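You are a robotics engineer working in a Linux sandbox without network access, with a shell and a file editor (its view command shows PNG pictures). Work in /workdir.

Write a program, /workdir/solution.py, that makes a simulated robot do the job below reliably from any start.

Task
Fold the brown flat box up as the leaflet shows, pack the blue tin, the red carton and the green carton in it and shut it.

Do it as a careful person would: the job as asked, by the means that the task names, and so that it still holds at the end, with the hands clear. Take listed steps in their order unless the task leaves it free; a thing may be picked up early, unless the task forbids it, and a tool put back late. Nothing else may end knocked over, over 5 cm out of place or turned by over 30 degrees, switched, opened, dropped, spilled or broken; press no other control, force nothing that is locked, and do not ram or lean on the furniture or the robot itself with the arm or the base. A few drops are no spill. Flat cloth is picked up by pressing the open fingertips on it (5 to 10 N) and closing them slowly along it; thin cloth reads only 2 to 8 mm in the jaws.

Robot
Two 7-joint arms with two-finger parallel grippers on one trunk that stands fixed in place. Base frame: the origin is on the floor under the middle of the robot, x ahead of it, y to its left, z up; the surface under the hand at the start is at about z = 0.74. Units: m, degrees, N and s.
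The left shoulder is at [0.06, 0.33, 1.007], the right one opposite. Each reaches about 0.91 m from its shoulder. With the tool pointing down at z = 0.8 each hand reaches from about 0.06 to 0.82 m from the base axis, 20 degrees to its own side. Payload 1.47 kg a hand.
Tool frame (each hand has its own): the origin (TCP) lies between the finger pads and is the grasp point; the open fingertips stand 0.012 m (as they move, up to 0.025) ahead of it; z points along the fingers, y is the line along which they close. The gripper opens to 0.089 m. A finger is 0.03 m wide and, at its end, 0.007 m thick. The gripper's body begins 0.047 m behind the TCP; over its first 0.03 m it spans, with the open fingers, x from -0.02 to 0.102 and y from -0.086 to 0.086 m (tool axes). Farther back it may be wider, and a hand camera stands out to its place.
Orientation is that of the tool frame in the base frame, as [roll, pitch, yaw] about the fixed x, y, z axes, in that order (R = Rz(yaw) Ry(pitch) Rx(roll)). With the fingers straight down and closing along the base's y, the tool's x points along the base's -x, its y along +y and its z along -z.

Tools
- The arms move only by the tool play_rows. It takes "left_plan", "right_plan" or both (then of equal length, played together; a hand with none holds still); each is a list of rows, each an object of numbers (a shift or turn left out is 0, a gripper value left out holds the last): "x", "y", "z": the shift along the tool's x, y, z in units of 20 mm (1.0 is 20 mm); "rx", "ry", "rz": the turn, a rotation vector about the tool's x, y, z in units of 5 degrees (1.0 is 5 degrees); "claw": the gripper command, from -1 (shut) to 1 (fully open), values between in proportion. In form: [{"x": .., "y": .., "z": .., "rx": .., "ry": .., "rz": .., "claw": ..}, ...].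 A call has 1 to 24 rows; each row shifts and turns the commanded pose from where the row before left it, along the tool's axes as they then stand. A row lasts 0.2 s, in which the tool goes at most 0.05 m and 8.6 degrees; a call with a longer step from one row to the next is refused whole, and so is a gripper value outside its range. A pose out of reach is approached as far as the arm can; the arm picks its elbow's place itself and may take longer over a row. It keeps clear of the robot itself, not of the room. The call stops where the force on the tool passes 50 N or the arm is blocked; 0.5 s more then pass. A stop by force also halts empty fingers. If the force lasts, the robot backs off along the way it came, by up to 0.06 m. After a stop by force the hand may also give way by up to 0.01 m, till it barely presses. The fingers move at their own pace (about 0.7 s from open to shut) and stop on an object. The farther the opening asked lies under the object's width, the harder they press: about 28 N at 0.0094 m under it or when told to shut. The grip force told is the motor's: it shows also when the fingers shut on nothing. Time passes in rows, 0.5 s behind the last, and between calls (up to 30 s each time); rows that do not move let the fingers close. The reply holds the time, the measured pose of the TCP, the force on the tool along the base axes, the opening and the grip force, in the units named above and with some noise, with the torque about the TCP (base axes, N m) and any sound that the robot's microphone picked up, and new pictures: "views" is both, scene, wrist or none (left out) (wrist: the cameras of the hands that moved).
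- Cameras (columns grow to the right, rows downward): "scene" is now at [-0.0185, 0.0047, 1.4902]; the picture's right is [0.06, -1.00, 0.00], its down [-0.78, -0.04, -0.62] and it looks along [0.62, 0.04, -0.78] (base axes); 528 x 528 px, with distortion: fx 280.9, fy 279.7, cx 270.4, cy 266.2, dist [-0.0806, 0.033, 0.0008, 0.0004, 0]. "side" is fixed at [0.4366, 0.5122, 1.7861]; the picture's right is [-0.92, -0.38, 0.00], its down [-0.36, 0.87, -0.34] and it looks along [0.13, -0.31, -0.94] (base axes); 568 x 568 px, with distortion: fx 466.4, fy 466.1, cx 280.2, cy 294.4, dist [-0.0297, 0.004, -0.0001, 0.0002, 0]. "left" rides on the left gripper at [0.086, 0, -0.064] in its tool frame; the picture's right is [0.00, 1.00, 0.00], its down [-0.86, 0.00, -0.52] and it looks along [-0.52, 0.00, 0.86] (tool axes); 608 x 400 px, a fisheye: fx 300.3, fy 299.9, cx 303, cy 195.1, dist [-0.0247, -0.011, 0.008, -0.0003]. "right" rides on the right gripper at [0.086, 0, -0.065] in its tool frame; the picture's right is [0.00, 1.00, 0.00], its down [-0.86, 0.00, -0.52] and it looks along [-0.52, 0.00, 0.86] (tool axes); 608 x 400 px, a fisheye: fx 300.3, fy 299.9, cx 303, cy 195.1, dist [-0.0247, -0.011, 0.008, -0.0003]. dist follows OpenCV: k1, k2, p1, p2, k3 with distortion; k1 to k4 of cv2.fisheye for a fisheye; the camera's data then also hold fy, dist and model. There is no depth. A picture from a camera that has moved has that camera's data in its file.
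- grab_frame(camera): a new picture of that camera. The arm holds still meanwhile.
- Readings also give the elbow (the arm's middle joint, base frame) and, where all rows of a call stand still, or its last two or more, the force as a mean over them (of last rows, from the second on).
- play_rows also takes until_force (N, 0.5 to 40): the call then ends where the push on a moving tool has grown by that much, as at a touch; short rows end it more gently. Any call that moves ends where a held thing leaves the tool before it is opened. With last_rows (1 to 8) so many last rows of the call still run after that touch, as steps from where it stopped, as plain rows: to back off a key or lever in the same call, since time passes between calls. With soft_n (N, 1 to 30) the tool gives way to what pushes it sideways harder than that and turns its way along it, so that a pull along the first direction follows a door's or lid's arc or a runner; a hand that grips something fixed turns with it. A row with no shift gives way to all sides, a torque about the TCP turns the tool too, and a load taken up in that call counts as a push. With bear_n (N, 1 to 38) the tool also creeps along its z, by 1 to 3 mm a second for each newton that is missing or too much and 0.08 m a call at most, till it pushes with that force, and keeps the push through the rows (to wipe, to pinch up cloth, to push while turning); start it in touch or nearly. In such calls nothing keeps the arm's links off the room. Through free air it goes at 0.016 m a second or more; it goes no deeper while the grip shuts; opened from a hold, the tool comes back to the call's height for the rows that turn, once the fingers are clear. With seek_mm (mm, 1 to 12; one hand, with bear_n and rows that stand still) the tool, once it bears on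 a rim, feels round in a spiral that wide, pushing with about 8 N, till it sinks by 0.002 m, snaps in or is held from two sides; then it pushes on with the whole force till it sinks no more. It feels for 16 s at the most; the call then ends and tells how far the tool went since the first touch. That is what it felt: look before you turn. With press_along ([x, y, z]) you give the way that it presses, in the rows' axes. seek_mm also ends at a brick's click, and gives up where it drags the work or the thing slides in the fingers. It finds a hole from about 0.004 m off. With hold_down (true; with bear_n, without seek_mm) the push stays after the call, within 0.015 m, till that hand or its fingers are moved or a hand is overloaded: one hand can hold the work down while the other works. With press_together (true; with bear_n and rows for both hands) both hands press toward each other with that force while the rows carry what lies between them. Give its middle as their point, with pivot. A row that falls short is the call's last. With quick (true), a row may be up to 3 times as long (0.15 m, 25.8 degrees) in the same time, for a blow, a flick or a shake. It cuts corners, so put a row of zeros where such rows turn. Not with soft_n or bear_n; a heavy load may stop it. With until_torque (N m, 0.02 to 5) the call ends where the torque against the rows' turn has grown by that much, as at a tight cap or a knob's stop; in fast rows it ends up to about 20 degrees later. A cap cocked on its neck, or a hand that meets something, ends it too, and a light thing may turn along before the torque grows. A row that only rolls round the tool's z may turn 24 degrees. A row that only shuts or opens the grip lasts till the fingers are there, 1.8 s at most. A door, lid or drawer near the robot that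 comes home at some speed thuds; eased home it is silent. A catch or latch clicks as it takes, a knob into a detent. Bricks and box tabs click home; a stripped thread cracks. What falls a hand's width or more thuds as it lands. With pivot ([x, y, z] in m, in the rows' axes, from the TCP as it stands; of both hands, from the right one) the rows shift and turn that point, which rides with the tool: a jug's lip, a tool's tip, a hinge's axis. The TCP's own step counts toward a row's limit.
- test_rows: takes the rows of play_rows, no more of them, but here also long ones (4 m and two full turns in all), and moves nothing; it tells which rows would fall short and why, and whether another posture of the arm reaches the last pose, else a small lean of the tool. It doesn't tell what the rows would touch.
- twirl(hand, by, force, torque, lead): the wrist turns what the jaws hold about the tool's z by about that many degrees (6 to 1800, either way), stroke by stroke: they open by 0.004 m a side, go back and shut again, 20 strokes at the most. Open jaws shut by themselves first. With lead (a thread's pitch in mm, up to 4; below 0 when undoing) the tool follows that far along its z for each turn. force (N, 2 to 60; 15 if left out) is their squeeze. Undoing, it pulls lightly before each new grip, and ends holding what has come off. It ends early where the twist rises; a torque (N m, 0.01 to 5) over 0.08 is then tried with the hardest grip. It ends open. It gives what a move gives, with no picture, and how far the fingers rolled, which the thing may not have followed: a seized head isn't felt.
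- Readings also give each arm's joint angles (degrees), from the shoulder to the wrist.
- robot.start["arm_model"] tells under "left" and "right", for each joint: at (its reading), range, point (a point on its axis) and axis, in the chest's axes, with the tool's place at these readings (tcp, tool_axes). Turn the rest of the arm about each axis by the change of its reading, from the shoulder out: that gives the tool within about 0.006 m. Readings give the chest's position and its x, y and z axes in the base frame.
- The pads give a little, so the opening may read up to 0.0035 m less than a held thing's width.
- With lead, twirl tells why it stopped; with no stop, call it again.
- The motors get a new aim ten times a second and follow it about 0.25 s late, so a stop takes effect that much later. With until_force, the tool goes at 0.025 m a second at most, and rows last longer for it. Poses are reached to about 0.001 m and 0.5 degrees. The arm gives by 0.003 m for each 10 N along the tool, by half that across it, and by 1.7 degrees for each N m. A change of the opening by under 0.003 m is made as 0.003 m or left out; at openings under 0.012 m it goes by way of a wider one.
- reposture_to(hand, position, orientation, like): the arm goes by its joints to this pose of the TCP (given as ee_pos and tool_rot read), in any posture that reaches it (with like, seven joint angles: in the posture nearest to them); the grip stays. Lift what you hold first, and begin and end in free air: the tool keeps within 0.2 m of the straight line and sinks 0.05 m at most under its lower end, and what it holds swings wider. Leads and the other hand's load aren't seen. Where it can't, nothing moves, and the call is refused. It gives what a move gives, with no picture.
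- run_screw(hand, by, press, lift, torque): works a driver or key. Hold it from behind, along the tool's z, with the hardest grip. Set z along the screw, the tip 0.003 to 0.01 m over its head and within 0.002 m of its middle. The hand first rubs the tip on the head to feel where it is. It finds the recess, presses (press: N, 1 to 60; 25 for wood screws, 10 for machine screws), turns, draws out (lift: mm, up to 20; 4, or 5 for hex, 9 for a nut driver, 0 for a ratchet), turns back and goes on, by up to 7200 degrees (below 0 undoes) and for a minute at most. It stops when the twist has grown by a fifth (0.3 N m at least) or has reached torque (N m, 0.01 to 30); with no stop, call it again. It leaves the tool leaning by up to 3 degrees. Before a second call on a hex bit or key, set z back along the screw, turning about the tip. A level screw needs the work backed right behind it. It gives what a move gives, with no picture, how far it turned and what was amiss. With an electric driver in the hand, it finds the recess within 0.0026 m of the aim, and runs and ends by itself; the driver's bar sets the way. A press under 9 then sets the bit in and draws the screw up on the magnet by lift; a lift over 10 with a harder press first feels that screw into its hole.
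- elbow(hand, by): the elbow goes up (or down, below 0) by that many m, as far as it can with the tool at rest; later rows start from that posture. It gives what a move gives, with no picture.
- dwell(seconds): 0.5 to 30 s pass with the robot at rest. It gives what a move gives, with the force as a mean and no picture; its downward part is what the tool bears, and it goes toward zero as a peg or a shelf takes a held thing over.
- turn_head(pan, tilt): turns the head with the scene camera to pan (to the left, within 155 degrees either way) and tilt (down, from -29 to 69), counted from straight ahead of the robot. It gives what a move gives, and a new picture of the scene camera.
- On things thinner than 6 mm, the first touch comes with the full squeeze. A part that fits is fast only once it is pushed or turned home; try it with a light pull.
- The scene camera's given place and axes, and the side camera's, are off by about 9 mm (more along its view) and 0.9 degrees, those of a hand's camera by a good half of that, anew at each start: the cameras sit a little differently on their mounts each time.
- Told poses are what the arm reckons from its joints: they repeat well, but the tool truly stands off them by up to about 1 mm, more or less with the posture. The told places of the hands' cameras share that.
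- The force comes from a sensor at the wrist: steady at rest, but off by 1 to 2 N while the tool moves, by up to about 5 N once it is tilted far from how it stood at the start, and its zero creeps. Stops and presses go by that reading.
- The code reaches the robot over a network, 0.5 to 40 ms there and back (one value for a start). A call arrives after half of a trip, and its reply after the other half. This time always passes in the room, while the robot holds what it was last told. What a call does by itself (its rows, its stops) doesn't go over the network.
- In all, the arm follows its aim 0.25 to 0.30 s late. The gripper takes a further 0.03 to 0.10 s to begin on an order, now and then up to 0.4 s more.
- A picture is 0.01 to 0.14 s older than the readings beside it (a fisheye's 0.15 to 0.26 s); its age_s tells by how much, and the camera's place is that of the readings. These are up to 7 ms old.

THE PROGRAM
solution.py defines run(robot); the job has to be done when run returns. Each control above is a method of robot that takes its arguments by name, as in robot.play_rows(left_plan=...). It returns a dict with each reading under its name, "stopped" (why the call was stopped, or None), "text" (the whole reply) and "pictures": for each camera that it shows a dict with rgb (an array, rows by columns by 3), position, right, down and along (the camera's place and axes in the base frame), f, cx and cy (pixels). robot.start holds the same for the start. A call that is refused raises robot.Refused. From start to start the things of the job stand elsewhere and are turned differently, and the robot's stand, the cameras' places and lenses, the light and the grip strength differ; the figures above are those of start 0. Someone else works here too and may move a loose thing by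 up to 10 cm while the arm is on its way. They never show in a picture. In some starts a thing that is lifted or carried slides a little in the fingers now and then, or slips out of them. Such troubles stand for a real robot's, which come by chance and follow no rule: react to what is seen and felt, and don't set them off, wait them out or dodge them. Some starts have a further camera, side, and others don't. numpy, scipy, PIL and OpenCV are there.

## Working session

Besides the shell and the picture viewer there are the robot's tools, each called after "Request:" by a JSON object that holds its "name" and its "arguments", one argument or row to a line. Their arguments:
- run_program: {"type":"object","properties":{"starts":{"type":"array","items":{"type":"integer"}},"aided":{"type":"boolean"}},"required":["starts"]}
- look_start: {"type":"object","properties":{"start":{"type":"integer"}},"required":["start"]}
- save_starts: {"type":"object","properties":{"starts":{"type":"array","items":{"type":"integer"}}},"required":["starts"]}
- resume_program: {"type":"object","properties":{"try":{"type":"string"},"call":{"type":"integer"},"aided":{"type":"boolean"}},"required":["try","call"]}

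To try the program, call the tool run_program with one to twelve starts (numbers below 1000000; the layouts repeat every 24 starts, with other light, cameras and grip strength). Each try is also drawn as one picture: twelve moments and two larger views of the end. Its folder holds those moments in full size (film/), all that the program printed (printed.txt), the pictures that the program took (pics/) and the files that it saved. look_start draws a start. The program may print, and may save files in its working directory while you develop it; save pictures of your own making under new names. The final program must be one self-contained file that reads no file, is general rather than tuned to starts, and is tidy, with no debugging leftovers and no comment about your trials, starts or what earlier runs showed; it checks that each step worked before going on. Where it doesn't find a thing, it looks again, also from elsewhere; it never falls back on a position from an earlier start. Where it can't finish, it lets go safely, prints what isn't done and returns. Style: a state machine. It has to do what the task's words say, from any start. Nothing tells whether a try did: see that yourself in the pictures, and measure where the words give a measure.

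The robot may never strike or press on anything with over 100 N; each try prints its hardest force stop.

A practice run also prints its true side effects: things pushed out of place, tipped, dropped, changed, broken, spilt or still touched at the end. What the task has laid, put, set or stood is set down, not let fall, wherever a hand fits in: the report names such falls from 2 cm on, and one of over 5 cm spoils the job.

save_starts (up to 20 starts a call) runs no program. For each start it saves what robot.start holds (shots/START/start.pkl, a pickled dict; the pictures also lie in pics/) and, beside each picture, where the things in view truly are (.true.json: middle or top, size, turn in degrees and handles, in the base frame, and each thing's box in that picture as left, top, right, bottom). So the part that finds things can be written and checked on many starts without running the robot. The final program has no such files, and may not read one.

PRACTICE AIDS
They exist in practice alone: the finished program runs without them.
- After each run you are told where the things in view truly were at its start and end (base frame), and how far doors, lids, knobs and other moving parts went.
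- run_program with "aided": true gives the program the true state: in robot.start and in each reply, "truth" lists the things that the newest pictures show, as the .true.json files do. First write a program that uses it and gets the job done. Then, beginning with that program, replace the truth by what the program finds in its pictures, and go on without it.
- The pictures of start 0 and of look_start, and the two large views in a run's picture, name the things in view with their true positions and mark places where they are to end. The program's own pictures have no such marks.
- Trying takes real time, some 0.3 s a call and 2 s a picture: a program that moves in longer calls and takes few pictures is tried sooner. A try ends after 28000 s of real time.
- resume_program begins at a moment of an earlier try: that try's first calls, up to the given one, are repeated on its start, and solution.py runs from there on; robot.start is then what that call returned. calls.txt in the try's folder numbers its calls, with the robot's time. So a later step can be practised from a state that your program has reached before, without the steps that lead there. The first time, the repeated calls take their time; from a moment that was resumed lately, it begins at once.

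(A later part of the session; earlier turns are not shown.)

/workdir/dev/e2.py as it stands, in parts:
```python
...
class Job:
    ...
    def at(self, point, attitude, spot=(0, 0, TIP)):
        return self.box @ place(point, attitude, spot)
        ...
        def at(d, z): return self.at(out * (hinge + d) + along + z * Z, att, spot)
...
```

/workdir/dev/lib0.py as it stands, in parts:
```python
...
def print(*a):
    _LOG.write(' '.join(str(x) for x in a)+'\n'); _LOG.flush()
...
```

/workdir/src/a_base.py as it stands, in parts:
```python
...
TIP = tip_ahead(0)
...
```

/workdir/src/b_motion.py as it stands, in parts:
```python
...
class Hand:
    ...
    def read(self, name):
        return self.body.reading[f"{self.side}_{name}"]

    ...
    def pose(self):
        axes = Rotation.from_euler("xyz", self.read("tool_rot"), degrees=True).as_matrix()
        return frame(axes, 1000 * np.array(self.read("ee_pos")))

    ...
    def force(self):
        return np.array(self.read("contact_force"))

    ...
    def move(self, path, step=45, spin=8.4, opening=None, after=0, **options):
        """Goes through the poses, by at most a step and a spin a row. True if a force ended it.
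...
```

```bash
cd /workdir && cat dev/e2.py
```

```text
HINGE_X, HINGE_Y, WALL = 101.5, 81.6, 48

def lid_frame(back, lid=0):
    return shift(0, HINGE_Y, 1.5) @ turn(X, back) @ shift(0, WALL, 0) @ turn(X, lid)

def axes(x, z):
    return frame(np.column_stack([x, np.cross(z, x), z]))

class Job:
    def __init__(self, robot):
        self.body = Body(robot); self.L, self.R = self.body.left, self.body.right
        note_truth(robot.start); self.locate()
        self.table = 740
    def locate(self):
        self.box = D.box = true_box(); log('box', self.box[:3,3], round(heading(self.box[:,0]),1))
    def at(self, point, attitude, spot=(0, 0, TIP)):
        return self.box @ place(point, attitude, spot)
    def pic(self, c):
        self.body.call('grab_frame', camera=c)
    def park(self, hand, point, camera):
        hand.travel(self.at(point, pointing(camera)), self.table + 120)
    def hold(self, hand, spot, attitude, force, brace=(0, 0), z=3):
        hand.travel(self.at((*spot, z + 12), attitude), self.table + 120, opening=0)
        if not hand.move([self.at((*spot, z - 7), attitude)], step=3, until_force=3):
            raise Trouble('no floor')
        want = self.box[:3, :3] @ (*brace, force)
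        hand.move([shift(0, 0, -0.35 * force) @ hand.aim], step=5)
        for _ in range(3):
            error = hand.force - want
            if np.linalg.norm(error) < 1.5 + 0.1 * force: break
            hand.move([shift(error * (0.45, 0.45, 0.5)) @ hand.aim], step=5)
    def let_go(self, hand):
        hand.move([shift(0, 0, 1) @ hand.pose, shift(0, 0, 20) @ hand.pose], step=8)
    def raise_panel(self, hand, out, hinge, length, along, camera, squeeze, first, top):
        att = pointing(camera); out = level(out)
        spot = (-FINGER * np.sign(level(camera) @ out), 0, TIP)
        def at(d, z): return self.at(out * (hinge + d) + along + z * Z, att, spot)
        hand.travel(at(length + 5, 6), self.table + 110, opening=0)
        hand.aim = hand.pose
        hand.move([at(length + 5, -3)], step=3, until_force=2)
        z0 = hand.aim[2, 3] - TIP - self.table
        def arc(a): return at((length - squeeze) * cos(a), z0 + (length - squeeze / 2) * sin(a))
        hand.move([arc(0)], step=4)
        hand.move([arc(a) for a in np.linspace(0, first, 12)[1:]])
        z = 0.8 + (length - squeeze / 2) * sin(first)
        hand.move([at(length * cos(first) + 8, z), at(length + 5, z), at(length + 5, 3)], step=max(8, length / 8))
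        def push(a): return at(length * cos(a) + 1.5 * sin(a) - 2 * cos(a), np.clip(length * sin(a) - 10, 3, top))
        hand.move([push(a) for a in range(10, 91, 5)], step=20)
    def fold_side(self, hand, s, y0, y1):
        att, spot = pointing(180), (FINGER * s, 0, TIP)
        self.raise_panel(hand, 90 - 90 * s, HINGE_X, WALL, y0 * Y, 180, 11, 55, 36)
        def at(x, y, z): return self.at((s * x, y, z), att, spot)
        def over(a): return at(HINGE_X + 38 * cos(a) + 1.5 * sin(a), y1, 1.5 + 38 * sin(a) - 1.5 * cos(a))
        hand.move([at(103, y1, 36)] + [over(a) for a in (100, 110, 120, 130, 139)], step=15)
        self.body.wait(6)
        hand.move([over(a) for a in (120, 105, 90)] + [at(125, y1, 38)])
    def drag(self, hand, target):
        grip = place((-HINGE_X, 0, 20), pointing(90))
        hand.travel(self.box @ shift(-4, 0, 0) @ grip, self.table + 110, opening=45)
        hand.grip(0)
        self.locate()
        hand.move([target @ np.linalg.inv(self.box) @ hand.aim], step=15, spin=4)
        hand.grip(40)
        self.locate()
    def fold_ear(self, hand, s, e, att):
        def at(a):
            d = np.array([-s * sin(a), e * cos(a), 0]); n = np.array([s * cos(a), e * sin(a), 0])
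            corner = np.array([np.clip(3 * n[0], -1, 1) * 11, np.clip(3 * n[1], -1, 1) * 15, 0])
            return self.at(np.array([s * 107, e * 78.2, 40]) + 33 * d + 1.5 * n + corner, att, (0, 0, TIP - 16))
        hand.travel(self.at((s * 138, e * 108, 40), att, (0, 0, TIP - 16)), self.table + 90, opening=0)
        hand.move([at(a) for a in (0, 15, 30, 45, 60, 75, 90, 105, 120, 135, 145, 154)])
        self.body.wait(6)
        hand.move([at(a) for a in (130, 110, 90, 75)])
    def need(self, **k):
        for n, (lo, hi) in k.items():
            if not lo <= D.ang.get(n, 0) <= hi: raise Trouble(f'{n} is {D.ang.get(n, 0)}')
    def raise_front(self, hand):
        self.raise_panel(hand, -90, HINGE_Y, 102, 0 * X, -90, 8, 42, 82)
        def at(y, z): return self.at((0, y, z), pointing(-90), (-FINGER, 0, TIP))
        hand.move([at(-120, 82), at(-175, 90)], step=15)
        self.need(FW=(30, 60))
    def bend_front(self, hand):
        def at(f, b, back=0):
            p = turn(-X, f, (0, -HINGE_Y, 1.5)) @ turn(-X, b / 2, (0, -129.5, 1.5)) @ turn(-X, b / 2, (0, -136.4, 1.5))
            return self.box @ p @ place((0, -156 - back, 1.5), axes(X, Y))
        hand.travel(at(40, 0, 40), self.table + 110, opening=50)
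        hand.move([at(40, 0)], step=15)
        hand.grip(0)
        hand.move([at(40 - b * 0.2, b) for b in range(8, 51, 7)])
        hand.move([at(40 - b * 0.2, b) for b in range(58, 101, 7)])
        self.body.wait(5)
        hand.move([at(20 + (100 - b) * 0.3, b) for b in range(92, 59, -8)])
        hand.grip(30)
        hand.move([at(32, 60, 45)], step=15)
    def roll_front(self, hand):
        w = 42
        def at(y, z, lean): return self.at((0, y, z), pointing(0, lean, -90), (0, w / 2, tip_ahead(w)))
        hand.travel(at(-180, 22, 40), self.table + 100, opening=w)
        hand.move([at(-130, 22, 40), at(-110, 33, 40)], step=6)
        hand.move([at(-84, 36, 40)], step=5)
        hand.move([at(-84, 33, 20)], spin=5)
        hand.move([at(-84, 30, 0)], spin=5)
        hand.move([at(-84, 10, 0)], step=5)
        self.pic('left')
        self.let_go(self.L)
        hand.grip(0)
        self.pic('left')
        self.need(IW=(70, 110))
    def raise_back(self, hand):
        self.raise_panel(hand, 90, HINGE_Y, 241, 0 * X, 90, 5, 35, 227)
        def at(y, z): return self.at((0, y, z), pointing(90), (-FINGER, 0, TIP))
        hand.move([at(50, 222)], step=15)
        self.body.wait(4)
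        hand.move([at(82, 227), at(150, 215), at(215, 185), at(290, 160)], step=20)
    def fold_wing(self, hand, s):
        b0, l0 = D.T['brown flat box back wall']['now'], D.T['brown flat box lid']['now']
        def at(phi, back=0):
            k = np.clip((phi - 70) / 55, 0, 1); m = np.clip(phi / 60, 0, 1); tau = 6 + 29 * k
            w = s * X * cos(phi) + Z * sin(phi); z = -(Y * cos(tau) + w * sin(tau))
            lid = lid_frame(b0 + m * (max(b0, 52) - b0), l0)
            return self.box @ lid @ place(s * 97.2 * X + (27 + 5 * k) * w + (122 - 8 * k + back) * Y, axes(Y * sin(tau) - w * cos(tau), z))
        hand.travel(at(0, 50), self.table + 250, opening=60)
        hand.move([at(0)], step=15)
        hand.grip(0)
        hand.move([at(p) for p in range(7, 71, 7)])
        hand.move([at(p) for p in range(75, 137, 5)])
        self.body.wait(6)
        hand.move([at(p) for p in range(128, 75, -7)])
        hand.grip(30)
        hand.move([at(79, 60)], step=15)
    def fold_flap(self, hand):
        b0, l0 = D.T['brown flat box back wall']['now'], D.T['brown flat box lid']['now']
        def at(phi, b, back=0):
            f = Y * cos(phi) + Z * sin(phi)
            return self.box @ lid_frame(b, l0) @ place(153 * Y + (16 + back) * f + 55 * X, axes(X, -f))
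        hand.travel(at(0, b0, 45), self.table + 250, opening=60)
        hand.move([at(0, b0)], step=15)
        hand.grip(0)
        def low(phi): return max(10 - l0, b0 - phi / 2)
        hand.move([at(p, low(p)) for p in range(7, 92, 7)])
        hand.move([at(p, low(p)) for p in range(95, 144, 6)])
        self.body.wait(6)
        hand.move([at(p, low(143) + (143 - p) * 0.3) for p in range(136, 83, -7)])
        hand.grip(30)
        hand.move([at(87, low(143) + 17, 60)], step=15)
    def pack(self, hand, name, xy):
        t = D.G[name]; w, h = 1000 * t['size'][1], 1000 * t['size'][2]
        cam = wrap(2 * t['yaw']) / 2
        top = np.array(t['centre']) * 1000 + Z * h / 2
        pick = place(top - 11 * Z, pointing(cam), (0, 0, tip_ahead(w)))
        hand.travel(shift(0, 0, 25) @ pick, self.table + 100, opening=w + 16)
        hand.move([pick], step=10)
        hand.grip(w - 7)
        put = self.at((*xy, 3 + h - 11), pointing(0), (0, 0, tip_ahead(w)))
        hand.travel(shift(0, 0, 5) @ put, self.table + 85)
        hand.move([shift(0, 0, -3) @ put], step=3, until_force=2)
        hand.grip(w + 5)
        hand.move([shift(0, 0, 60) @ put], step=20)
    def shut(self, L, R):
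        R.grip(0)
        att = pointing(-90, 35, -90); edge = (-FINGER, 0, TIP)
        R.travel(self.at((0, -69, 72), att, edge), self.table + 120)
        R.move([self.at((0, -69, 52), att, edge)], step=3, until_force=3)
        R.move([shift(0, 0, -4) @ R.aim])
        att = pointing(90, 25, 90)
        def at(y, z): return self.at((0, y, z), att, edge)
        L.travel(at(300, 35), self.table + 230, opening=0)
        L.move([at(200, 100), at(83, 140)], step=15)
        def arc(t, u): return at(HINGE_Y - u * sin(t) + 1.5 * cos(t), 49.5 + u * cos(t) + 1.5 * sin(t))
        L.move([arc(t, 90) for t in range(5, 31, 5)])
        L.move([arc(t, 90) for t in range(35, 61, 5)])
        self.pic('right')
        L.move([arc(t, 90) for t in range(63, 73, 3)])
        L.move([arc(t, 90) for t in range(75, 82, 3)])
        L.move([arc(t, 90) for t in (84,)])
        self.pic('right')
        R.move([self.box @ shift(0, -30, 25) @ np.linalg.inv(self.box) @ R.aim], step=10)
        L.move([arc(t, 90) for t in (87, 90)])
        L.move([shift(0, 0, -6) @ L.aim], step=2)
        self.body.wait(8)
        self.let_go(L)
        self.body.wait(5)
        self.pic('right'); self.pic('left')


STEPS = """
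j.hold(L, (30, 15), pointing(-45, 25, 45), 32, (2, 0))
j.fold_side(R, -1, 10, -35); j.let_go(L); j.park(L, (60, 220, 130), 0)
j.drag(R, shift(440, 210, 740) @ turn(Z, 4))
j.hold(R, (-20, -30), pointing(-85, 20, 250), 32, (-2, 0))
j.fold_side(L, 1, -25, 35); j.locate(); j.need(RS=(70, 90))
j.fold_ear(L, 1, -1, pointing(90, 15, 20)); j.fold_ear(L, 1, 1, pointing(90, 15, 20)); j.fold_ear(L, -1, 1, pointing(90, 15, 20))
j.park(L, (0, 160, 120), 60); j.let_go(R); j.park(R, (-100, -170, 120), 0); j.locate()
j.hold(L, (0, 45), pointing(-30, 25, 90), 26, (0, 2))
j.fold_ear(R, -1, -1, pointing(-90)); j.locate()
j.raise_front(R)
j.bend_front(R)
j.roll_front(R)
j.park(L, (0, 260, 120), 60); j.locate(); R.move([shift(440, 105, 740) @ np.linalg.inv(j.box) @ R.aim], step=15, spin=4); j.locate()
j.raise_back(L)
j.fold_wing(L, -1)
j.fold_wing(L, 1)
j.fold_flap(L); j.park(L, (0, 300, 230), 60)
R.grip(30); R.move([shift(0, 0, 70) @ R.aim]); j.locate()
j.pack(R, 'blue tin', (0, 36)); j.pack(R, 'red carton', (-36, -31)); j.pack(R, 'green carton', (52, -31)); j.locate()
j.shut(L, R)
""".strip().split('\n')
FIRST = 3
def run(robot):
    j = Job(robot); L, R = j.L, j.R
    D.G = {'blue tin': dict(centre=[0.43, -0.228, 0.7555], size=[0.124, 0.056, 0.019], yaw=-11), 'red carton': dict(centre=[0.449, -0.146, 0.756], size=[0.096, 0.046, 0.02], yaw=-16), 'green carton': dict(centre=[0.467, -0.07, 0.755], size=[0.062, 0.042, 0.018], yaw=-16)}
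    try:
        for i, s in list(enumerate(STEPS))[FIRST:]:
            log('== step', i, s[:40]); exec(s)
            if np.linalg.norm(true_box()[:2, 3] - j.box[:2, 3]) > 25: raise Trouble('box moved')
    except Exception as e:
        log('TROUBLE', repr(e), L.read('joint angles'), R.read('joint angles'))
    log(D.ang, round(time.time() - _T0))
```

```bash
cd /workdir && sed -i 's/j.hold(R, (-20, -30), pointing(-85, 20, 250), 32, (-2, 0))/j.hold(R, (-25, -25), pointing(-85, 20, 230), 32, (-2, 0))/' dev/e2.py && ./B e2 && cat dev/kin.py && cat dev/pairs5.py
```

```text
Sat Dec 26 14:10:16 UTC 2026
import sys,pickle; sys.path.insert(0,'/workdir/src')
from a_base import *
np.set_printoptions(precision=1,suppress=True,linewidth=200)
def rod(a,t):
    K=np.array([[0,-a[2],a[1]],[a[2],0,-a[0]],[-a[1],a[0],0]]); return np.eye(3)+np.sin(t)*K+(1-np.cos(t))*K@K
class Kin:
    def __init__(s,start,side):
        m=start['arm_model'][side]; c=np.array(start['chest position'])*1000
        s.q0=np.radians(m['at']); s.ax=np.array(m['axis']); s.ax/=np.linalg.norm(s.ax,axis=1)[:,None]; s.pt=np.array(m['point'])*1000+c
        s.T=frame(Rotation.from_matrix(np.array(m['tool_axes']).T).as_matrix(),np.array(m['tcp'])*1000+c); s.rng=np.radians(m['range']); s.side=side
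    def fk(s,q):
        R=np.eye(3); p=np.zeros(3); A=[];P=[]
        for i in range(7):
            A.append(R@s.ax[i]); P.append(R@s.pt[i]+p); r=rod(s.ax[i],q[i]-s.q0[i]); p=p+R@(s.pt[i]-r@s.pt[i]); R=R@r
        return frame(R,p)@s.T,np.array(A),np.array(P)
    def ik(s,T,q=None,it=60):
        if q is None:
            sg=1 if s.side=='right' else -1
            w=T[:3,3]-T[:3,2]*247-s.pt[0]; az=heading(w)
            q=np.radians([sg*az+15,0,-15,110,0,70,-sg*wrap(heading(T[:3,0])-az)])
        q=q.copy()
        for k in range(it):
            F,A,P=s.fk(q); e=np.r_[(T[:3,3]-F[:3,3])/300,Rotation.from_matrix(T[:3,:3]@F[:3,:3].T).as_rotvec()]
            if np.linalg.norm(e)<1e-4 and k>8: break
            J=np.r_[np.cross(A,F[:3,3]-P).T/300,A.T]; Ji=J.T@np.linalg.inv(J@J.T+1e-4*np.eye(6))
            mid=s.rng.mean(1); half=(s.rng[:,1]-s.rng[:,0])/2; u=(q-mid)/half
            g=-0.3*u**9; g[2]+=-0.1*(q[2]+0.3)
            d=Ji@e+(np.eye(7)-Ji@J)@g*(k<it-10)
            q=np.clip(q+d*min(1,0.3/np.abs(d).max()),s.rng[:,0],s.rng[:,1])
        return q,np.linalg.norm(e)*300
    def balls(s,q,w=0):
        T,A,P=s.fk(q)
        B=[(carry(T,p),r) for p,r in hand_balls(w)]
        B+=[(P[5],58)]+[(P[5]+np.sign(A[4]@(P[3]-P[5]))*A[4]*d,48) for d in (70,140,210,280)]+[(P[3],60)]
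        B+=[(P[1]+(P[3]-P[1])*f,58) for f in (0,.33,.66)]+[(P[0]-Z*d,65) for d in (80,160,240)]
        return np.array([b[0] for b in B]),np.array([b[1] for b in B])
def hand_balls(w=0):
    t=tip_ahead(w); B=[]
    for sg in (1,-1):
        B+=[((0,sg*(w/2+4),t-20),14),((0,sg*(w/2+14),t-52),20),((0,sg*26,-72),26)]
    return B+[((86,0,-68),24),((55,0,-105),18),((0,0,-110),42),((0,0,-165),42),((0,0,-210),44),((0,0,-250),44)]
def gap(a,b):
    d=np.linalg.norm(a[0][:,None]-b[0][None],axis=2)-a[1][:,None]-b[1][None]; i=np.unravel_index(d.argmin(),d.shape); return d.min(),i
S=pickle.load(open('/workdir/shots/16/start.pkl','rb'))
K={'L':Kin(S,'left'),'R':Kin(S,'right')}
if __name__=='__main__':
    for i in (0,15):
        s=pickle.load(open(f'/workdir/shots/{i}/start.pkl','rb'))
        print(K['R'].fk(np.radians(s['right_joint angles']))[0][:3,3],s['right_ee_pos'])
    for x in (200,260,300,600,700,750,800):
        q,e=K['L'].ik(place((x,330,740),pointing(90))); print(x,np.degrees(q),round(e,1))
from pairs import *
def lidframe(b,l=0): return shift(0,81.6,1.5)@turn(X,b)@shift(0,48,0)@turn(X,l)
def wing(s,phi,al,camout,tau=35):
    w=s*X*cos(phi)+Z*sin(phi); z=-(Y*cos(tau)+w*sin(tau)); x=camout*(w*cos(tau)-Y*sin(tau))
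    return lidframe(al)@place(s*97.2*X+32*w+112*Y,frame(np.column_stack([x,np.cross(z,x),z])))
def flap(phi,al,cx):
    f=Y*cos(phi)+Z*sin(phi); x=cx*X
    return lidframe(al)@place(153*Y+16*f+55*X,frame(np.column_stack([x,np.cross(-f,x),-f])))
def trace(name,path,B,hold):
    qh,eh=K['R'].ik(B@hold); bh=K['R'].balls(qh); q=None; out=[];Q=[];g=1e9;em=0;xm=0
    for T in path:
        q,e=K['L'].ik(B@T,q); b=K['L'].balls(q); g=min(g,gap(bh,b)[0]); em=max(em,e); Q.append(np.degrees(q))
        xm=max(xm,(b[0][:,0]+b[1]-0.27*(b[0][:,2]-740)).max())
    Q=np.array(Q); print(f'{name:22s} gap {g:4.0f} err {em:3.0f}/{eh:.0f} xmax {xm:.0f} j4 {Q[:,3].max():.0f} j5 {Q[:,4].min():.0f}..{Q[:,4].max():.0f} j6 {Q[:,5].min():.0f}..{Q[:,5].max():.0f} j7 {Q[0,6]:.0f}..{Q[-1,6]:.0f} jump {np.abs(np.diff(Q,axis=0)).max():.0f}')

for B in (box(400,100,0),box(420,100,-10),box(460,100,0),box(540,100,0)):
  print(B[:3,3],heading(B[:,0]))
  hold=place((0,-78,10),pointing(0))
  for al in (60,75):
    for s in (-1,1):
      for co in (1,-1): trace(f'wing {s} al{al} camout{co}',[wing(s,p,al,co,max(0,(p-75)*35/60)) for p in range(0,136,15)],B,hold)
  for cx in (1,): trace(f'flap cx{cx}',[flap(p,max(12,40-p/2),cx) for p in range(0,145,12)],B,hold)
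```

Request:
{"name": "resume_program", "arguments": {
  "try": "013_start16",
  "call": 21,
  "aided": true
}}

```text
start 16: the program ran to its end; ended at 89 s after 16 calls; force stops 0; side effects: parcel is still touched; picture: runs/015_start16/film.png
truly, at the start (base frame, m): brown flat box middle [0.449, 0.211, 0.741], turned 0.0 degrees; blue tin middle [0.43, -0.228, 0.755], turned -11.0 degrees; brown flat box inside top [0.449, 0.213, 0.743], turned 0.0 degrees; red carton middle [0.449, -0.146, 0.756], turned -16.0 degrees; green carton middle [0.467, -0.07, 0.755], turned -16.0 degrees; goods board middle [0.448, -0.152, 0.743], turned -13.0 degrees; brown flat box left side middle [0.323, 0.211, 0.741], turned to 0.0 degrees (shut 90.0, open 0.0); brown flat box front wall middle [0.449, 0.105, 0.741], turned to -0.0 degrees (shut 90.0, open 0.0); brown flat box back wall middle [0.449, 0.317, 0.741], turned to -0.0 degrees (shut 90.0, open 0.0); brown flat box wall top middle [0.449, 0.078, 0.741], turned to -0.0 degrees (shut 90.0, open 0.0); brown flat box left front ear middle [0.323, 0.104, 0.741], turned to -0.0 degrees (shut 90.0, open 0.0); brown flat box left back ear middle [0.324, 0.316, 0.741], turned to 0.0 degrees (shut 90.0, open 0.0); brown flat box inner wall middle [0.449, 0.051, 0.741], turned to 0.0 degrees (shut 90.0, open 0.0); brown flat box right side middle [0.575, 0.211, 0.741], turned to 0.0 degrees (shut 90.0, open 0.0); brown flat box right front ear middle [0.574, 0.103, 0.741], turned to -0.0 degrees (shut 90.0, open 0.0); brown flat box right back ear middle [0.574, 0.316, 0.741], turned to 0.0 degrees (shut 90.0, open 0.0)
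truly, at the end (base frame, m): brown flat box middle [0.432, 0.212, 0.741], turned 4.0 degrees; blue tin middle [0.43, -0.228, 0.755], turned -11.0 degrees; brown flat box inside top [0.432, 0.214, 0.743], turned 4.0 degrees; red carton middle [0.449, -0.146, 0.756], turned -16.0 degrees; green carton middle [0.467, -0.07, 0.755], turned -16.0 degrees; brown flat box right side middle [0.557, 0.22, 0.742], turned to 0.8 degrees (shut 90.0, open 0.0); brown flat box front wall middle [0.439, 0.106, 0.742], turned to 0.0 degrees (shut 90.0, open 0.0); brown flat box left side middle [0.326, 0.205, 0.765], turned to 78.8 degrees (shut 90.0, open 0.0); brown flat box right back ear middle [0.55, 0.325, 0.742], turned to 0.1 degrees (shut 90.0, open 0.0); brown flat box wall top middle [0.44, 0.079, 0.742], turned to -0.0 degrees (shut 90.0, open 0.0); brown flat box left front ear middle [0.332, 0.098, 0.765], turned to -1.2 degrees (shut 90.0, open 0.0); brown flat box inner wall middle [0.442, 0.052, 0.742], turned to -0.0 degrees (shut 90.0, open 0.0); brown flat box back wall middle [0.425, 0.317, 0.741], turned to 0.0 degrees (shut 90.0, open 0.0); brown flat box right front ear middle [0.564, 0.113, 0.742], turned to 0.0 degrees (shut 90.0, open 0.0); brown flat box left back ear middle [0.319, 0.31, 0.765], turned to -1.3 degrees (shut 90.0, open 0.0); brown flat box right lid wing middle [0.534, 0.428, 0.742], turned to 0.0 degrees (shut 90.0, open 0.0)
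truly, parts that move: brown flat box left side turns from 90 (shut) to 0 (open) degrees: 0 at the start, 0 to 79 on the way, 78.8 at the end; brown flat box front wall turns from 90 (shut) to 0 (open) degrees: -0 at the start, -0 to 0.1 on the way, 0 at the end; brown flat box back wall turns from 90 (shut) to 0 (open) degrees: -0 at the start, -0 to -0 on the way, 0 at the end; brown flat box wall top turns from 90 (shut) to 0 (open) degrees: -0 at the start, -0 to -0 on the way, -0 at the end; brown flat box left front ear turns from 90 (shut) to 0 (open) degrees: -0 at the start, -1.3 to -0 on the way, -1.2 at the end; brown flat box left back ear turns from 90 (shut) to 0 (open) degrees: 0 at the start, -1.3 to 0 on the way, -1.3 at the end; brown flat box inner wall turns from 90 (shut) to 0 (open) degrees: 0 at the start, 0 to 0 on the way, -0 at the end; brown flat box right side turns from 90 (shut) to 0 (open) degrees: 0 at the start, 0 to 0.9 on the way, 0.8 at the end
```

```bash
cd /workdir && ./L
```

```text
## /workdir/runs/015_start16
box [440.1 210.1 740. ] 4.1
== step 3 j.hold(R, (-25, -25), pointing(-85, 20, 
1 travel/hold t53 R[-27.9 -24.3 96.6] F[-0.2 -0.2 0. ]   | box[0. 0.] -0.0
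2 travel/hold t55 R[-24.6 -25.1 14.4] F[-0.4 -0.3 -0.3]   | box[-0.1 -0.1] -0.1
3 hold/<module> t56 R[-24.3 -24.4  8.1] F[0. 0.2 0.6] TOUCH  | box[-0.   0.3] 0.1
4 hold/<module> t57 R[-23.6 -23.9  7. ] F[-4.3 -3.7 15.4]   | box[0.8 0.9] -0.1
5 hold/<module> t58 R[-23.6 -23.9  6.8] F[-6.9 -5.4 27.6]   | box[0.8 0.9] -0.1
6 hold/<module> t59 R[-23.6 -23.8  6.9] F[-4.5 -3.1 29.9]   | box[0.8 0.9] -0.1
== step 4 j.fold_side(L, 1, -25, 35); j.locate(); 
7 travel/raise_pa t65 L[168.9 -25.7 83.9] F[0.1 0.1 0.1] r[-23.5 -23.8  6.9] F[-4.4 -3. 29.9]   | box[1.  0.8] -0.1
8 travel/raise_pa t67 L[169.2 -24.9  4.7] F[-0.3 -0.1 0.2] r[-23.5 -23.7  6.9] F[-4.1 -2.6 29.6]   | box[1. 1.] -0.1
9 raise_/fold_sid t68 L[169.5 -25.4  0.3] F[-0.2 -0.1 0. ] r[-23.9 -24.1  7.5] F[-1.1 -1.3 3.1] TOUCH  | box[0.8 0.9] -0.1
10 raise_/fold_sid t70 L[156.2 -24.  1.5] F[3.4 0.2 0.5] r[-24.2 -23.5  7.7] F[-1.4 -0.3 2.9]   | box[-7.9  2.1] -0.5
11 raise_/fold_sid t72 L[138.1 -24.4 34.5] F[0.1 -0.2 0.4] r[-23.9 -23.4  7.6] F[-1.1 -0.2 2.9]   | box[-8.3  2.1] -0.4
12 raise_/fold_sid t75 L[170.7 -24.9  2.3] F[0.1 -0.  0.1] r[-23.8 -23.4  7.6] F[-1.3 -0.1 3. ]   | box[-8.3  2.1] -0.4
13 raise_/fold_sid t79 L[118.9 -24.7 35.5] F[0.1 -0.1 -0.1] r[-23.7 -23.4  7.6] F[-1.1 0.1 2.9]   | box[-8.1  2.1] -0.5
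14 fold_s/<module> t81 L[89.7 35.1 26.5] F[0.1 -0.  0. ] r[-23.7 -23.4  7.7] F[-1.2 -0.  2.9]   | box[-7.9  2.1] -0.5
15 fold_s/<module> t88 l[89.7 36.1 26.4] F[-0.1 -0.1 0.1] r[-23.8 -23.  7.9] F[-1.1 -0.  2.8]   | box[-7.9  2.1] -0.5
16 fold_s/<module> t89 L[141.4 35.8 37.3] F[-0.2 0.1 0. ] r[-23.8 -23.  7.9] F[-0.8 0.2 2.7]   | box[-7.9  2.1] -0.5
box [432.  211.6 740. ] 3.6
TROUBLE Trouble('RS is 0') [11.9, 23.4, -3.9, 115.6, 2.0, 41.1, -169.4] [86.4, 40.2, -30.7, 109.3, 49.8, 19.7, 101.6]
{'LS': 79.0, 'LFE': -1.3, 'LBE': -1.3} 86
```

```bash
cd /workdir && python3 - <<'E'
s=open('dev/e2.py').read()
s=s.replace("""        hand.aim = hand.pose
        hand.move([at(length + 5, -3)], step=3, until_force=2)
        z0 = hand.aim[2, 3] - TIP - self.table
""","""        zero = hand.force[2]
        for z in (-2, -4, -6):
            hand.move([at(length + 5, z)], step=4)
            if hand.force[2] - zero > 1: break
        z0 = hand.pose[2, 3] - TIP - self.table + 0.3
""")
open('dev/e2.py','w').write(s)
E
./B e2
```

```text
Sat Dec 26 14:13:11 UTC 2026
```

Request:
{"name": "resume_program", "arguments": {
  "try": "013_start16",
  "call": 21,
  "aided": true
}}

```text
start 16: the program ran to its end; ended at 134 s after 29 calls; force stops 0; side effects: parcel is still touched; parcel left back ear is still touched; picture: runs/016_start16/film.png
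truly, at the start (base frame, m): brown flat box middle [0.449, 0.211, 0.741], turned 0.0 degrees; blue tin middle [0.43, -0.228, 0.755], turned -11.0 degrees; brown flat box inside top [0.449, 0.213, 0.743], turned 0.0 degrees; red carton middle [0.449, -0.146, 0.756], turned -16.0 degrees; green carton middle [0.467, -0.07, 0.755], turned -16.0 degrees; goods board middle [0.448, -0.152, 0.743], turned -13.0 degrees; brown flat box left side middle [0.323, 0.211, 0.741], turned to 0.0 degrees (shut 90.0, open 0.0); brown flat box front wall middle [0.449, 0.105, 0.741], turned to -0.0 degrees (shut 90.0, open 0.0); brown flat box back wall middle [0.449, 0.317, 0.741], turned to -0.0 degrees (shut 90.0, open 0.0); brown flat box wall top middle [0.449, 0.078, 0.741], turned to -0.0 degrees (shut 90.0, open 0.0); brown flat box left front ear middle [0.323, 0.104, 0.741], turned to -0.0 degrees (shut 90.0, open 0.0); brown flat box left back ear middle [0.324, 0.316, 0.741], turned to 0.0 degrees (shut 90.0, open 0.0); brown flat box inner wall middle [0.449, 0.051, 0.741], turned to 0.0 degrees (shut 90.0, open 0.0); brown flat box right side middle [0.575, 0.211, 0.741], turned to 0.0 degrees (shut 90.0, open 0.0); brown flat box right front ear middle [0.574, 0.103, 0.741], turned to -0.0 degrees (shut 90.0, open 0.0); brown flat box right back ear middle [0.574, 0.316, 0.741], turned to 0.0 degrees (shut 90.0, open 0.0)
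truly, at the end (base frame, m): brown flat box middle [0.463, 0.198, 0.741], turned -6.0 degrees; blue tin middle [0.43, -0.228, 0.755], turned -11.0 degrees; brown flat box inside top [0.463, 0.2, 0.743], turned -6.0 degrees; red carton middle [0.449, -0.146, 0.756], turned -16.0 degrees; green carton middle [0.467, -0.07, 0.755], turned -16.0 degrees; brown flat box left back ear middle [0.374, 0.312, 0.766], turned to 10.8 degrees (shut 90.0, open 0.0); brown flat box left side middle [0.358, 0.209, 0.765], turned to 80.3 degrees (shut 90.0, open 0.0); brown flat box front wall middle [0.452, 0.093, 0.742], turned to 1.1 degrees (shut 90.0, open 0.0); brown flat box left front ear middle [0.347, 0.102, 0.765], turned to -1.3 degrees (shut 90.0, open 0.0); brown flat box wall top middle [0.45, 0.066, 0.742], turned to 0.2 degrees (shut 90.0, open 0.0); brown flat box left lid wing middle [0.37, 0.418, 0.742], turned to 0.3 degrees (shut 90.0, open 0.0); brown flat box right front ear middle [0.535, 0.108, 0.773], turned to 81.8 degrees (shut 90.0, open 0.0); brown flat box back wall middle [0.474, 0.303, 0.741], turned to 0.1 degrees (shut 90.0, open 0.0); brown flat box inner wall middle [0.447, 0.039, 0.743], turned to -0.0 degrees (shut 90.0, open 0.0); brown flat box right side middle [0.571, 0.187, 0.765], turned to 73.6 degrees (shut 90.0, open 0.0); brown flat box right back ear middle [0.554, 0.27, 0.772], turned to 83.9 degrees (shut 90.0, open 0.0)
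truly, parts that move: brown flat box left side turns from 90 (shut) to 0 (open) degrees: 0 at the start, 0 to 109.9 on the way, 80.3 at the end; brown flat box front wall turns from 90 (shut) to 0 (open) degrees: -0 at the start, -0 to 2.2 on the way, 1.1 at the end; brown flat box back wall turns from 90 (shut) to 0 (open) degrees: -0 at the start, -8 to 0.1 on the way, 0.1 at the end; brown flat box wall top turns from 90 (shut) to 0 (open) degrees: -0 at the start, -0 to 0.2 on the way, 0.2 at the end; brown flat box left front ear turns from 90 (shut) to 0 (open) degrees: -0 at the start, -1.6 to -0 on the way, -1.3 at the end; brown flat box left back ear turns from 90 (shut) to 0 (open) degrees: 0 at the start, -1.3 to 24.9 on the way, 10.8 at the end; brown flat box inner wall turns from 90 (shut) to 0 (open) degrees: 0 at the start, 0 to 0 on the way, -0 at the end; brown flat box right side turns from 90 (shut) to 0 (open) degrees: 0 at the start, 0 to 135.5 on the way, 73.6 at the end
```

```bash
cd /workdir && ./L
```

```text
## /workdir/runs/016_start16
box [440.1 210.1 740. ] 4.1
== step 3 j.hold(R, (-25, -25), pointing(-85, 20, 
1 travel/hold t53 R[-27.9 -24.3 96.6] F[-0.2 -0.2 0. ]   | box[0. 0.] -0.0
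2 travel/hold t55 R[-24.6 -25.1 14.4] F[-0.4 -0.3 -0.3]   | box[-0.1 -0.1] -0.1
3 hold/<module> t56 R[-24.3 -24.4  8.1] F[0. 0.2 0.6] TOUCH  | box[-0.   0.3] 0.1
4 hold/<module> t57 R[-23.6 -23.9  7. ] F[-4.3 -3.7 15.4]   | box[0.8 0.9] -0.1
5 hold/<module> t58 R[-23.6 -23.9  6.8] F[-6.9 -5.4 27.6]   | box[0.8 0.9] -0.1
6 hold/<module> t59 R[-23.6 -23.8  6.9] F[-4.5 -3.1 29.9]   | box[0.8 0.9] -0.1
== step 4 j.fold_side(L, 1, -25, 35); j.locate(); 
7 travel/raise_pa t64 L[169. -25.  84.7] F[0.1 -0.  0.3] r[-23.5 -23.8  6.9] F[-4.4 -2.8 29.6]   | box[1.  0.8] -0.1
8 travel/raise_pa t65 L[169. -24.8  5.2] F[-0.1 -0.1 -0.1] r[-23.5 -23.8  6.9] F[-4.3 -2.8 29.7]   | box[1. 1.] -0.1
9 raise_/fold_sid t66 L[169. -25.7  0.2] F[-2.9 0.  5.4] r[-23.5 -23.8  6.9] F[-4.2 -2.8 29.7]   | box[1. 1.] -0.1
10 raise_/fold_sid t68 L[164.3 -24.9  5.4] F[17.3 -0.8 -0.1] r[-23.7 -23.6  6.9] F[-5.1 -3.1 30.4]   | RS=6 box[0.6 1.3] -0.1
11 raise_/fold_sid t71 L[144.4 -24.2 40.2] F[8.9 1.3 5.1] r[-24.4 -23.3  7. ] F[-5.3 -1.8 29.9]   | RS=55 box[0.  1.3] 0.1
12 raise_/fold_sid t73 L[168.8 -25.3  2.4] F[-0.2 -0.2 0.1] r[-24.3 -23.3  7. ] F[-5.5 -1.9 30. ]   | RS=24 box[0.1 1.5] 0.1
13 raise_/fold_sid t77 L[119.7 -25.2 36.4] F[3.4 0.5 1.3] r[-24.3 -23.3  7. ] F[-5.6 -2. 30.1]   | RS=88 box[0.1 1.5] 0.1
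14 fold_s/<module> t80 L[91. 35.1 28.7] F[4.7 0.1 2.4] r[-24.3 -23.2  7. ] F[-5.3 -1.6 29.8]   | RS=135 box[0.1 1.5] 0.1
15 fold_s/<module> t86 l[90.8 35.2 28.4] F[4.2 0.2 2.4] r[-24.2 -23.3  7. ] F[-5.2 -1.6 29.7]   | RFE=-2 RBE=-2 box[0.1 1.5] 0.1
16 fold_s/<module> t87 L[140.2 34.9 36.1] F[-0.1 0. -0.1] r[-24.2 -23.2  7. ] F[-5.3 -1.6 30.2]   | RS=79 RFE=-1 RBE=-1 box[0.1 1.5] 0.1
box [440.  211.6 740. ] 4.2
== step 5 j.fold_ear(L, 1, -1, pointing(90, 15, 20
17 travel/fold_ear t93 L[135.7 -60.2 65.8] F[-0.4 0.2 0.1] r[-24.2 -24.7  7. ] F[-5. -1.2 29.8]   | box[0. 0.] -0.0
18 travel/fold_ear t96 L[134.2 -108.5  26. ] F[-0.4 0.1 0.6] r[-24.2 -24.7  7. ] F[-4.8 -1.1 29.4]   | box[0. 0.] -0.0
19 fold_e/<module> t99 L[75.7 -65.4 24.2] F[-0.6 -0.5 0.4] r[-24.1 -24.6  7. ] F[-4.7 -1.3 29.5]   | RS=72 RFE=141 box[0. 0.] -0.0
20 fold_e/<module> t105 l[76.3 -64.9 24.6] F[-0.6 -0.6 0. ] r[-24. -24.6  7. ] F[-4.4 -1.1 29.2]   | RS=71 box[0.2 0.2] 0.3
21 fold_e/<module> t107 L[79.8 -104.4  24.2] F[-0.4 0.  0. ] r[-24. -24.6  7. ] F[-4.5 -1. 29.2]   | RFE=82 box[0.2 0.2] 0.3
22 travel/fold_ear t109 L[134.7 106.7 24.1] F[-0.5 -0.1 0.3] r[-23.8 -24.9  6.8] F[-4.6 -1.3 29.4]   | box[0.2 0.2] 0.3
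23 fold_e/<module> t112 L[76.3 62.8 24.7] F[-0.6 0.8 0.4] r[-23.8 -24.9  6.8] F[-4.3 -0.9 29.1]   | RS=74 RBE=144 box[0.2 0.2] 0.3
24 fold_e/<module> t119 l[76.4 62.8 24.7] F[-0.3 0.7 0.2] r[-23.7 -24.8  6.8] F[-4.2 -0.9 29.1]   | box[0.4 0.2] 0.3
25 fold_e/<module> t120 L[81. 101.7 24.6] F[-0.4 0.  0.1] r[-23.6 -24.8  6.8] F[-4.3 -0.8 29. ]   | RBE=84 box[0.4 0.2] 0.3
26 travel/fold_ear t123 L[-140.7 106.3  23.9] F[-0.1 0.  0.1] r[-23.6 -24.8  6.8] F[-3.9 -1. 28.9]   | box[0.4 0.2] 0.3
27 fold_e/<module> t126 L[-83.3 74.6 22.5] F[-6. 28.2 5.2] r[-10.6 -39.7  8. ] F[5. -16.5 32. ]   | LS=110 LBE=25 FW=2 BW=-8 box[ 17.3 -18.1] -6.0 tilt2 z0.744
28 fold_e/<module> t133 l[-84.4 73.1 21.9] F[-5.7 24.9 1.2] r[-10.9 -40.1  7.5] F[4.4 -17.6 32.3]   | LBE=22 BW=-7 box[ 17.2 -19.3] -5.5 tilt2 z0.744
29 fold_e/<module> t134 L[-86.2 101.6 24.5] F[-0.5 0.2 0.2] r[-11.9 -32.6  6.9] F[8.9 -6.1 26.3]   | LS=80 LBE=11 FW=1 BW=0 box[ 22.1 -15.3] -10.0
TROUBLE Trouble('box moved') [72.4, -10.1, -73.7, 152.9, -5.3, 43.7, 98.6] [85.9, 40.8, -31.1, 109.2, 50.1, 18.9, 101.0]
{'LS': 80.3, 'LFE': -1.3, 'LBE': 10.8, 'RS': 74.1, 'RFE': 82.1, 'RBE': 84.1, 'FW': 1.1, 'BW': 0.1} 182
```

View /workdir/runs/016_start16/film.png

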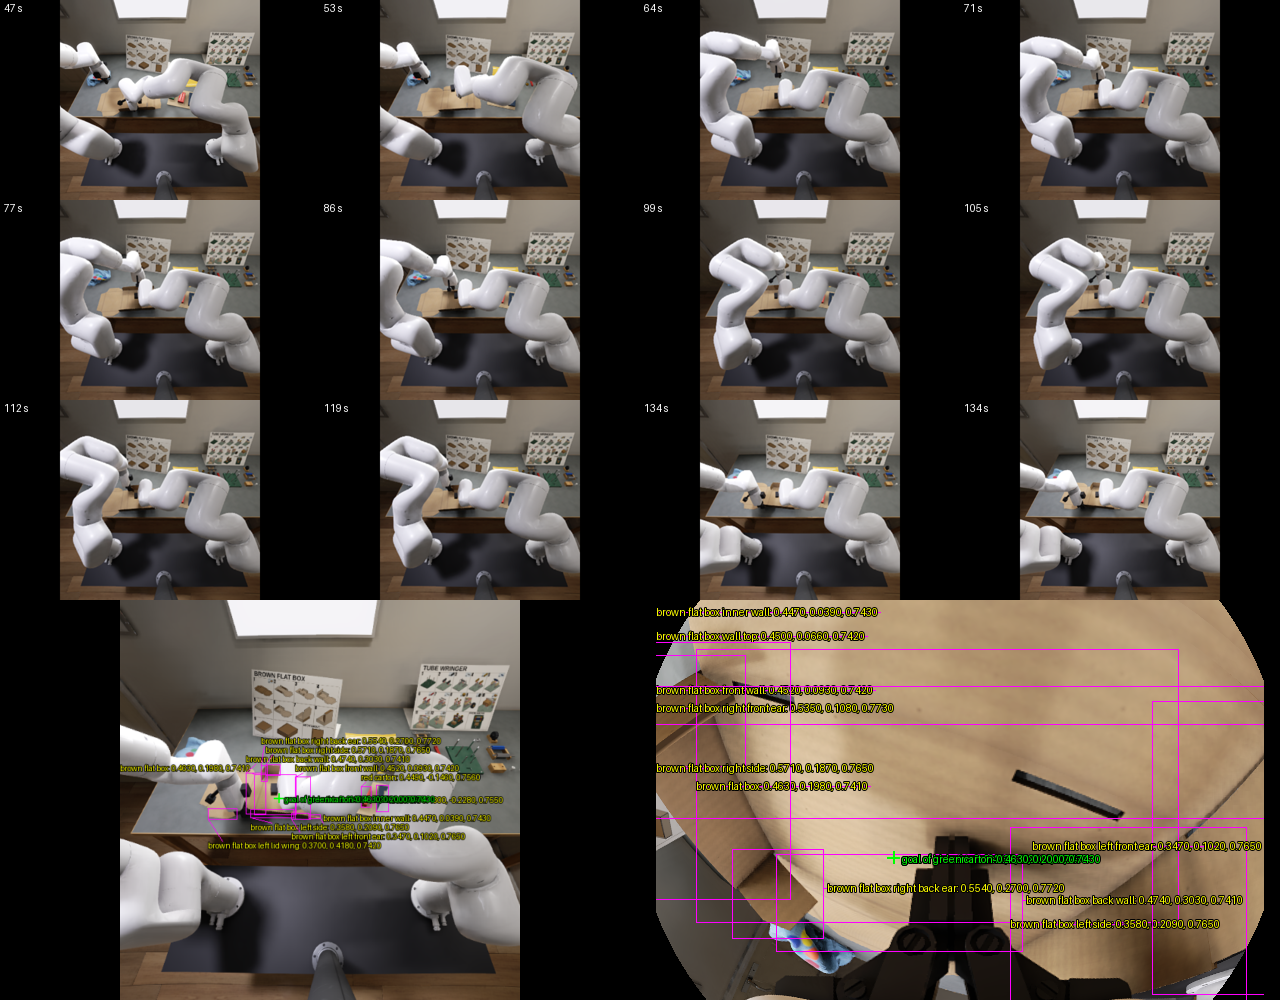

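```bash
cd /workdir && cat dev/pairs.py && cat vis.py && python3 - <<'E'
import json,glob
t=json.load(open(glob.glob('/workdir/shots/16/pics/*scene.true.json')[0]))
for x in (t if isinstance(t,list) else t['things'] if 'things' in t else t.values()):
    print(x)
E
```

```text
from kin import *
import itertools
def box(x,y,yaw): return shift(x,y,740)@turn(Z,yaw)
def side_path(s,y=0):
    sp=(15*s,0,TIP); A=pointing(180)
    return [place((s*x,y,z),A,sp) for x,z in ((153,1),(125,30),(74,28))]
def ear_path(s,e,cam,lean=0):
    # s: side, e: end (-1 front)
    A=pointing(cam,lean,90-90*s); out=[]
    for a in (0,60,100,145):
        d=np.array([-s*sin(a),e*cos(a),0]); n=np.array([s*cos(a),e*sin(a),0])
        out.append(place(np.array([s*108,e*78,20])+40*d+19*n,A))
    return out
def ev(B,hh,hold,wh,path,w=0):
    qh,eh=K[hh].ik(B@hold); bh=K[hh].balls(qh); g=1e9; q=None; ew=0;gi=None;j7=0
    for T in path:
        q,e=K[wh].ik(B@T,q); ew=max(ew,e); gg,i=gap(bh,K[wh].balls(q,w)); j7=max(j7,abs(np.degrees(q[6])))
        if gg<g: g,gi=gg,i
    return g,gi,eh,ew,j7
BOXES=[box(360,200,0),box(440,200,5),box(550,200,20)]
def search(name,hh,wh,path,spots,towards,cams,boxes=BOXES,w=0):
    res=[]
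    W=[]
    for B in boxes:
        q=None;L=[];ew=0
        for T in path:
            q,e=K[wh].ik(B@T,q); ew=max(ew,e); L.append(K[wh].balls(q,w))
        W.append(L); print(name,'worker err',round(ew,1),'q',np.degrees(q))
    for sp,(lean,tw),cam in itertools.product(spots,towards,cams):
        H=place((*sp,3),pointing(cam,lean,tw)); gs=[];es=[]
        low=carry(H,(86,0,-68))[2]-24
        for B,L in zip(boxes,W):
            q,e=K[hh].ik(B@H,it=30); b=K[hh].balls(q); gs.append(min(gap(b,l)[0] for l in L)); es.append(e)
        if max(es)<1 and low>58: res.append((round(min(gs)),sp,lean,tw,cam,np.round(gs),round(low)))
    res.sort(key=lambda r:-r[0])
    for lean in sorted({r[2] for r in res}):
        for r in [r for r in res if r[2]==lean][:3]: print('   ',r)
if __name__=='__main__':
    search('near side','L','R',side_path(-1),[(0,0),(30,0),(30,20)],[(0,0),(15,0),(15,45),(15,90),(25,45),(25,90)],(0,45,90,-45),BOXES+[box(350,100,-35),box(600,270,30),box(400,150,35)])
    search('far side','R','L',side_path(1,15),[(0,-15),(-30,-15),(-30,0)],[(15,180),(15,225),(15,270),(25,180),(25,225),(25,270)],(90,135,180,-45,0))
import cv2,json,numpy as np
def loadpic(f):
    d=json.load(open(f.replace('.png','.json'))); d={k:(np.array(v) if isinstance(v,list) else v) for k,v in d.items()}
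    d['rgb']=cv2.imread(f)[...,::-1].copy(); return d
def project(c,P):
    Q=(P-c['position'])@np.array([c['right'],c['down'],c['along']]).T
    x,y,z=Q[...,0],Q[...,1],Q[...,2]; k=c['dist']
    if c['model']=='fisheye':
        r=np.hypot(x,y)+1e-12; t=np.arctan2(r,z); t2=t*t
        s=t*(1+t2*(k[0]+t2*(k[1]+t2*(k[2]+t2*k[3]))))/r
        u,v=x*s,y*s
    else:
        a,b=x/z,y/z; r2=a*a+b*b; s=1+r2*(k[0]+r2*(k[1]+r2*k[4]))
        u=a*s+2*k[2]*a*b+k[3]*(r2+2*a*a); v=b*s+k[2]*(r2+2*b*b)+2*k[3]*a*b
    return np.stack([c['cx']+c['f']*u,c['cy']+c['fy']*v],-1)
def ortho(c,o,ex,ey,nx,ny):
    i,j=np.meshgrid(np.arange(nx),np.arange(ny))
    uv=project(c,np.array(o)+i[...,None]*np.array(ex)+j[...,None]*np.array(ey)).astype(np.float32)
    return cv2.remap(c['rgb'],uv[...,0],uv[...,1],cv2.INTER_CUBIC)[...,::-1].copy()
{'name': 'brown flat box', 'centre': [0.449, 0.211, 0.741], 'size': [0.203, 0.163, 0.003], 'yaw': 0.0, 'tilt': 0, 'foot_top_z': [0.74, 0.743], 'box': [174, 234, 234, 290]}
{'name': 'blue tin', 'centre': [0.43, -0.228, 0.755], 'size': [0.124, 0.056, 0.019], 'yaw': -11.0, 'tilt': 0, 'foot_top_z': [0.746, 0.765], 'box': [338, 244, 359, 283]}
{'name': 'brown flat box inside', 'top': [0.449, 0.213, 0.743], 'size': [0.176, 0.126], 'yaw': 0.0}
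{'name': 'red carton', 'centre': [0.449, -0.146, 0.756], 'size': [0.096, 0.046, 0.02], 'yaw': -16.0, 'tilt': 0, 'foot_top_z': [0.746, 0.766], 'box': [310, 242, 331, 273]}
{'name': 'green carton', 'centre': [0.467, -0.07, 0.755], 'size': [0.062, 0.042, 0.018], 'yaw': -16.0, 'tilt': 0, 'foot_top_z': [0.746, 0.764], 'box': [287, 242, 305, 264]}
{'name': 'goods board', 'centre': [0.448, -0.152, 0.743], 'size': [0.17, 0.22, 0.006], 'yaw': -13.0, 'tilt': 0, 'foot_top_z': [0.74, 0.746], 'box': [282, 232, 360, 291]}
{'name': 'brown flat box left side', 'centre': [0.323, 0.211, 0.741], 'moves': 'turns', 'axis': [0.0, 1.0, 0.0], 'pivot': [0.347, 0.211, 0.741], 'now': 0.0, 'shut_open': [90.0, 0.0], 'box': [172, 289, 229, 304]}
{'name': 'brown flat box front wall', 'centre': [0.449, 0.105, 0.741], 'moves': 'turns', 'axis': [-1.0, 0.0, 0.0], 'pivot': [0.449, 0.129, 0.741], 'now': -0.0, 'shut_open': [90.0, 0.0], 'box': [229, 234, 249, 290]}
{'name': 'brown flat box back wall', 'centre': [0.449, 0.317, 0.741], 'moves': 'turns', 'axis': [1.0, 0.0, 0.0], 'pivot': [0.449, 0.293, 0.741], 'now': -0.0, 'shut_open': [90.0, 0.0], 'box': [158, 234, 186, 289]}
{'name': 'brown flat box wall top', 'centre': [0.449, 0.078, 0.741], 'moves': 'turns', 'axis': [-1.0, 0.0, 0.0], 'pivot': [0.449, 0.081, 0.741], 'now': -0.0, 'shut_open': [90.0, 0.0], 'box': [246, 235, 250, 289]}
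{'name': 'brown flat box left front ear', 'centre': [0.323, 0.104, 0.741], 'handles': [[0.333, 0.081, 0.741]], 'moves': 'turns', 'axis': [-1.0, 0.0, 0.0], 'pivot': [0.323, 0.133, 0.741], 'now': -0.0, 'shut_open': [90.0, 0.0], 'box': [227, 290, 249, 304]}
{'name': 'brown flat box left back ear', 'centre': [0.324, 0.316, 0.741], 'handles': [[0.333, 0.337, 0.741]], 'moves': 'turns', 'axis': [1.0, 0.0, 0.0], 'pivot': [0.323, 0.289, 0.741], 'now': 0.0, 'shut_open': [90.0, 0.0], 'box': [154, 289, 175, 303]}
{'name': 'brown flat box inner wall', 'centre': [0.449, 0.051, 0.741], 'handles': [[0.449, 0.035, 0.741]], 'moves': 'turns', 'axis': [-1.0, 0.0, 0.0], 'pivot': [0.449, 0.075, 0.741], 'now': 0.0, 'shut_open': [90.0, 0.0], 'box': [248, 235, 265, 289]}
{'name': 'brown flat box right side', 'centre': [0.575, 0.211, 0.741], 'moves': 'turns', 'axis': [0.0, -1.0, 0.0], 'pivot': [0.55, 0.211, 0.741], 'now': 0.0, 'shut_open': [90.0, 0.0], 'box': [186, 223, 235, 234]}
{'name': 'brown flat box right front ear', 'centre': [0.574, 0.103, 0.741], 'handles': [[0.57, 0.081, 0.741]], 'moves': 'turns', 'axis': [-1.0, 0.0, 0.0], 'pivot': [0.575, 0.133, 0.741], 'now': -0.0, 'shut_open': [90.0, 0.0], 'box': [233, 224, 252, 234]}
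{'name': 'brown flat box right back ear', 'centre': [0.574, 0.316, 0.741], 'handles': [[0.57, 0.337, 0.741]], 'moves': 'turns', 'axis': [1.0, 0.0, 0.0], 'pivot': [0.575, 0.289, 0.741], 'now': 0.0, 'shut_open': [90.0, 0.0], 'box': [170, 224, 188, 234]}
```

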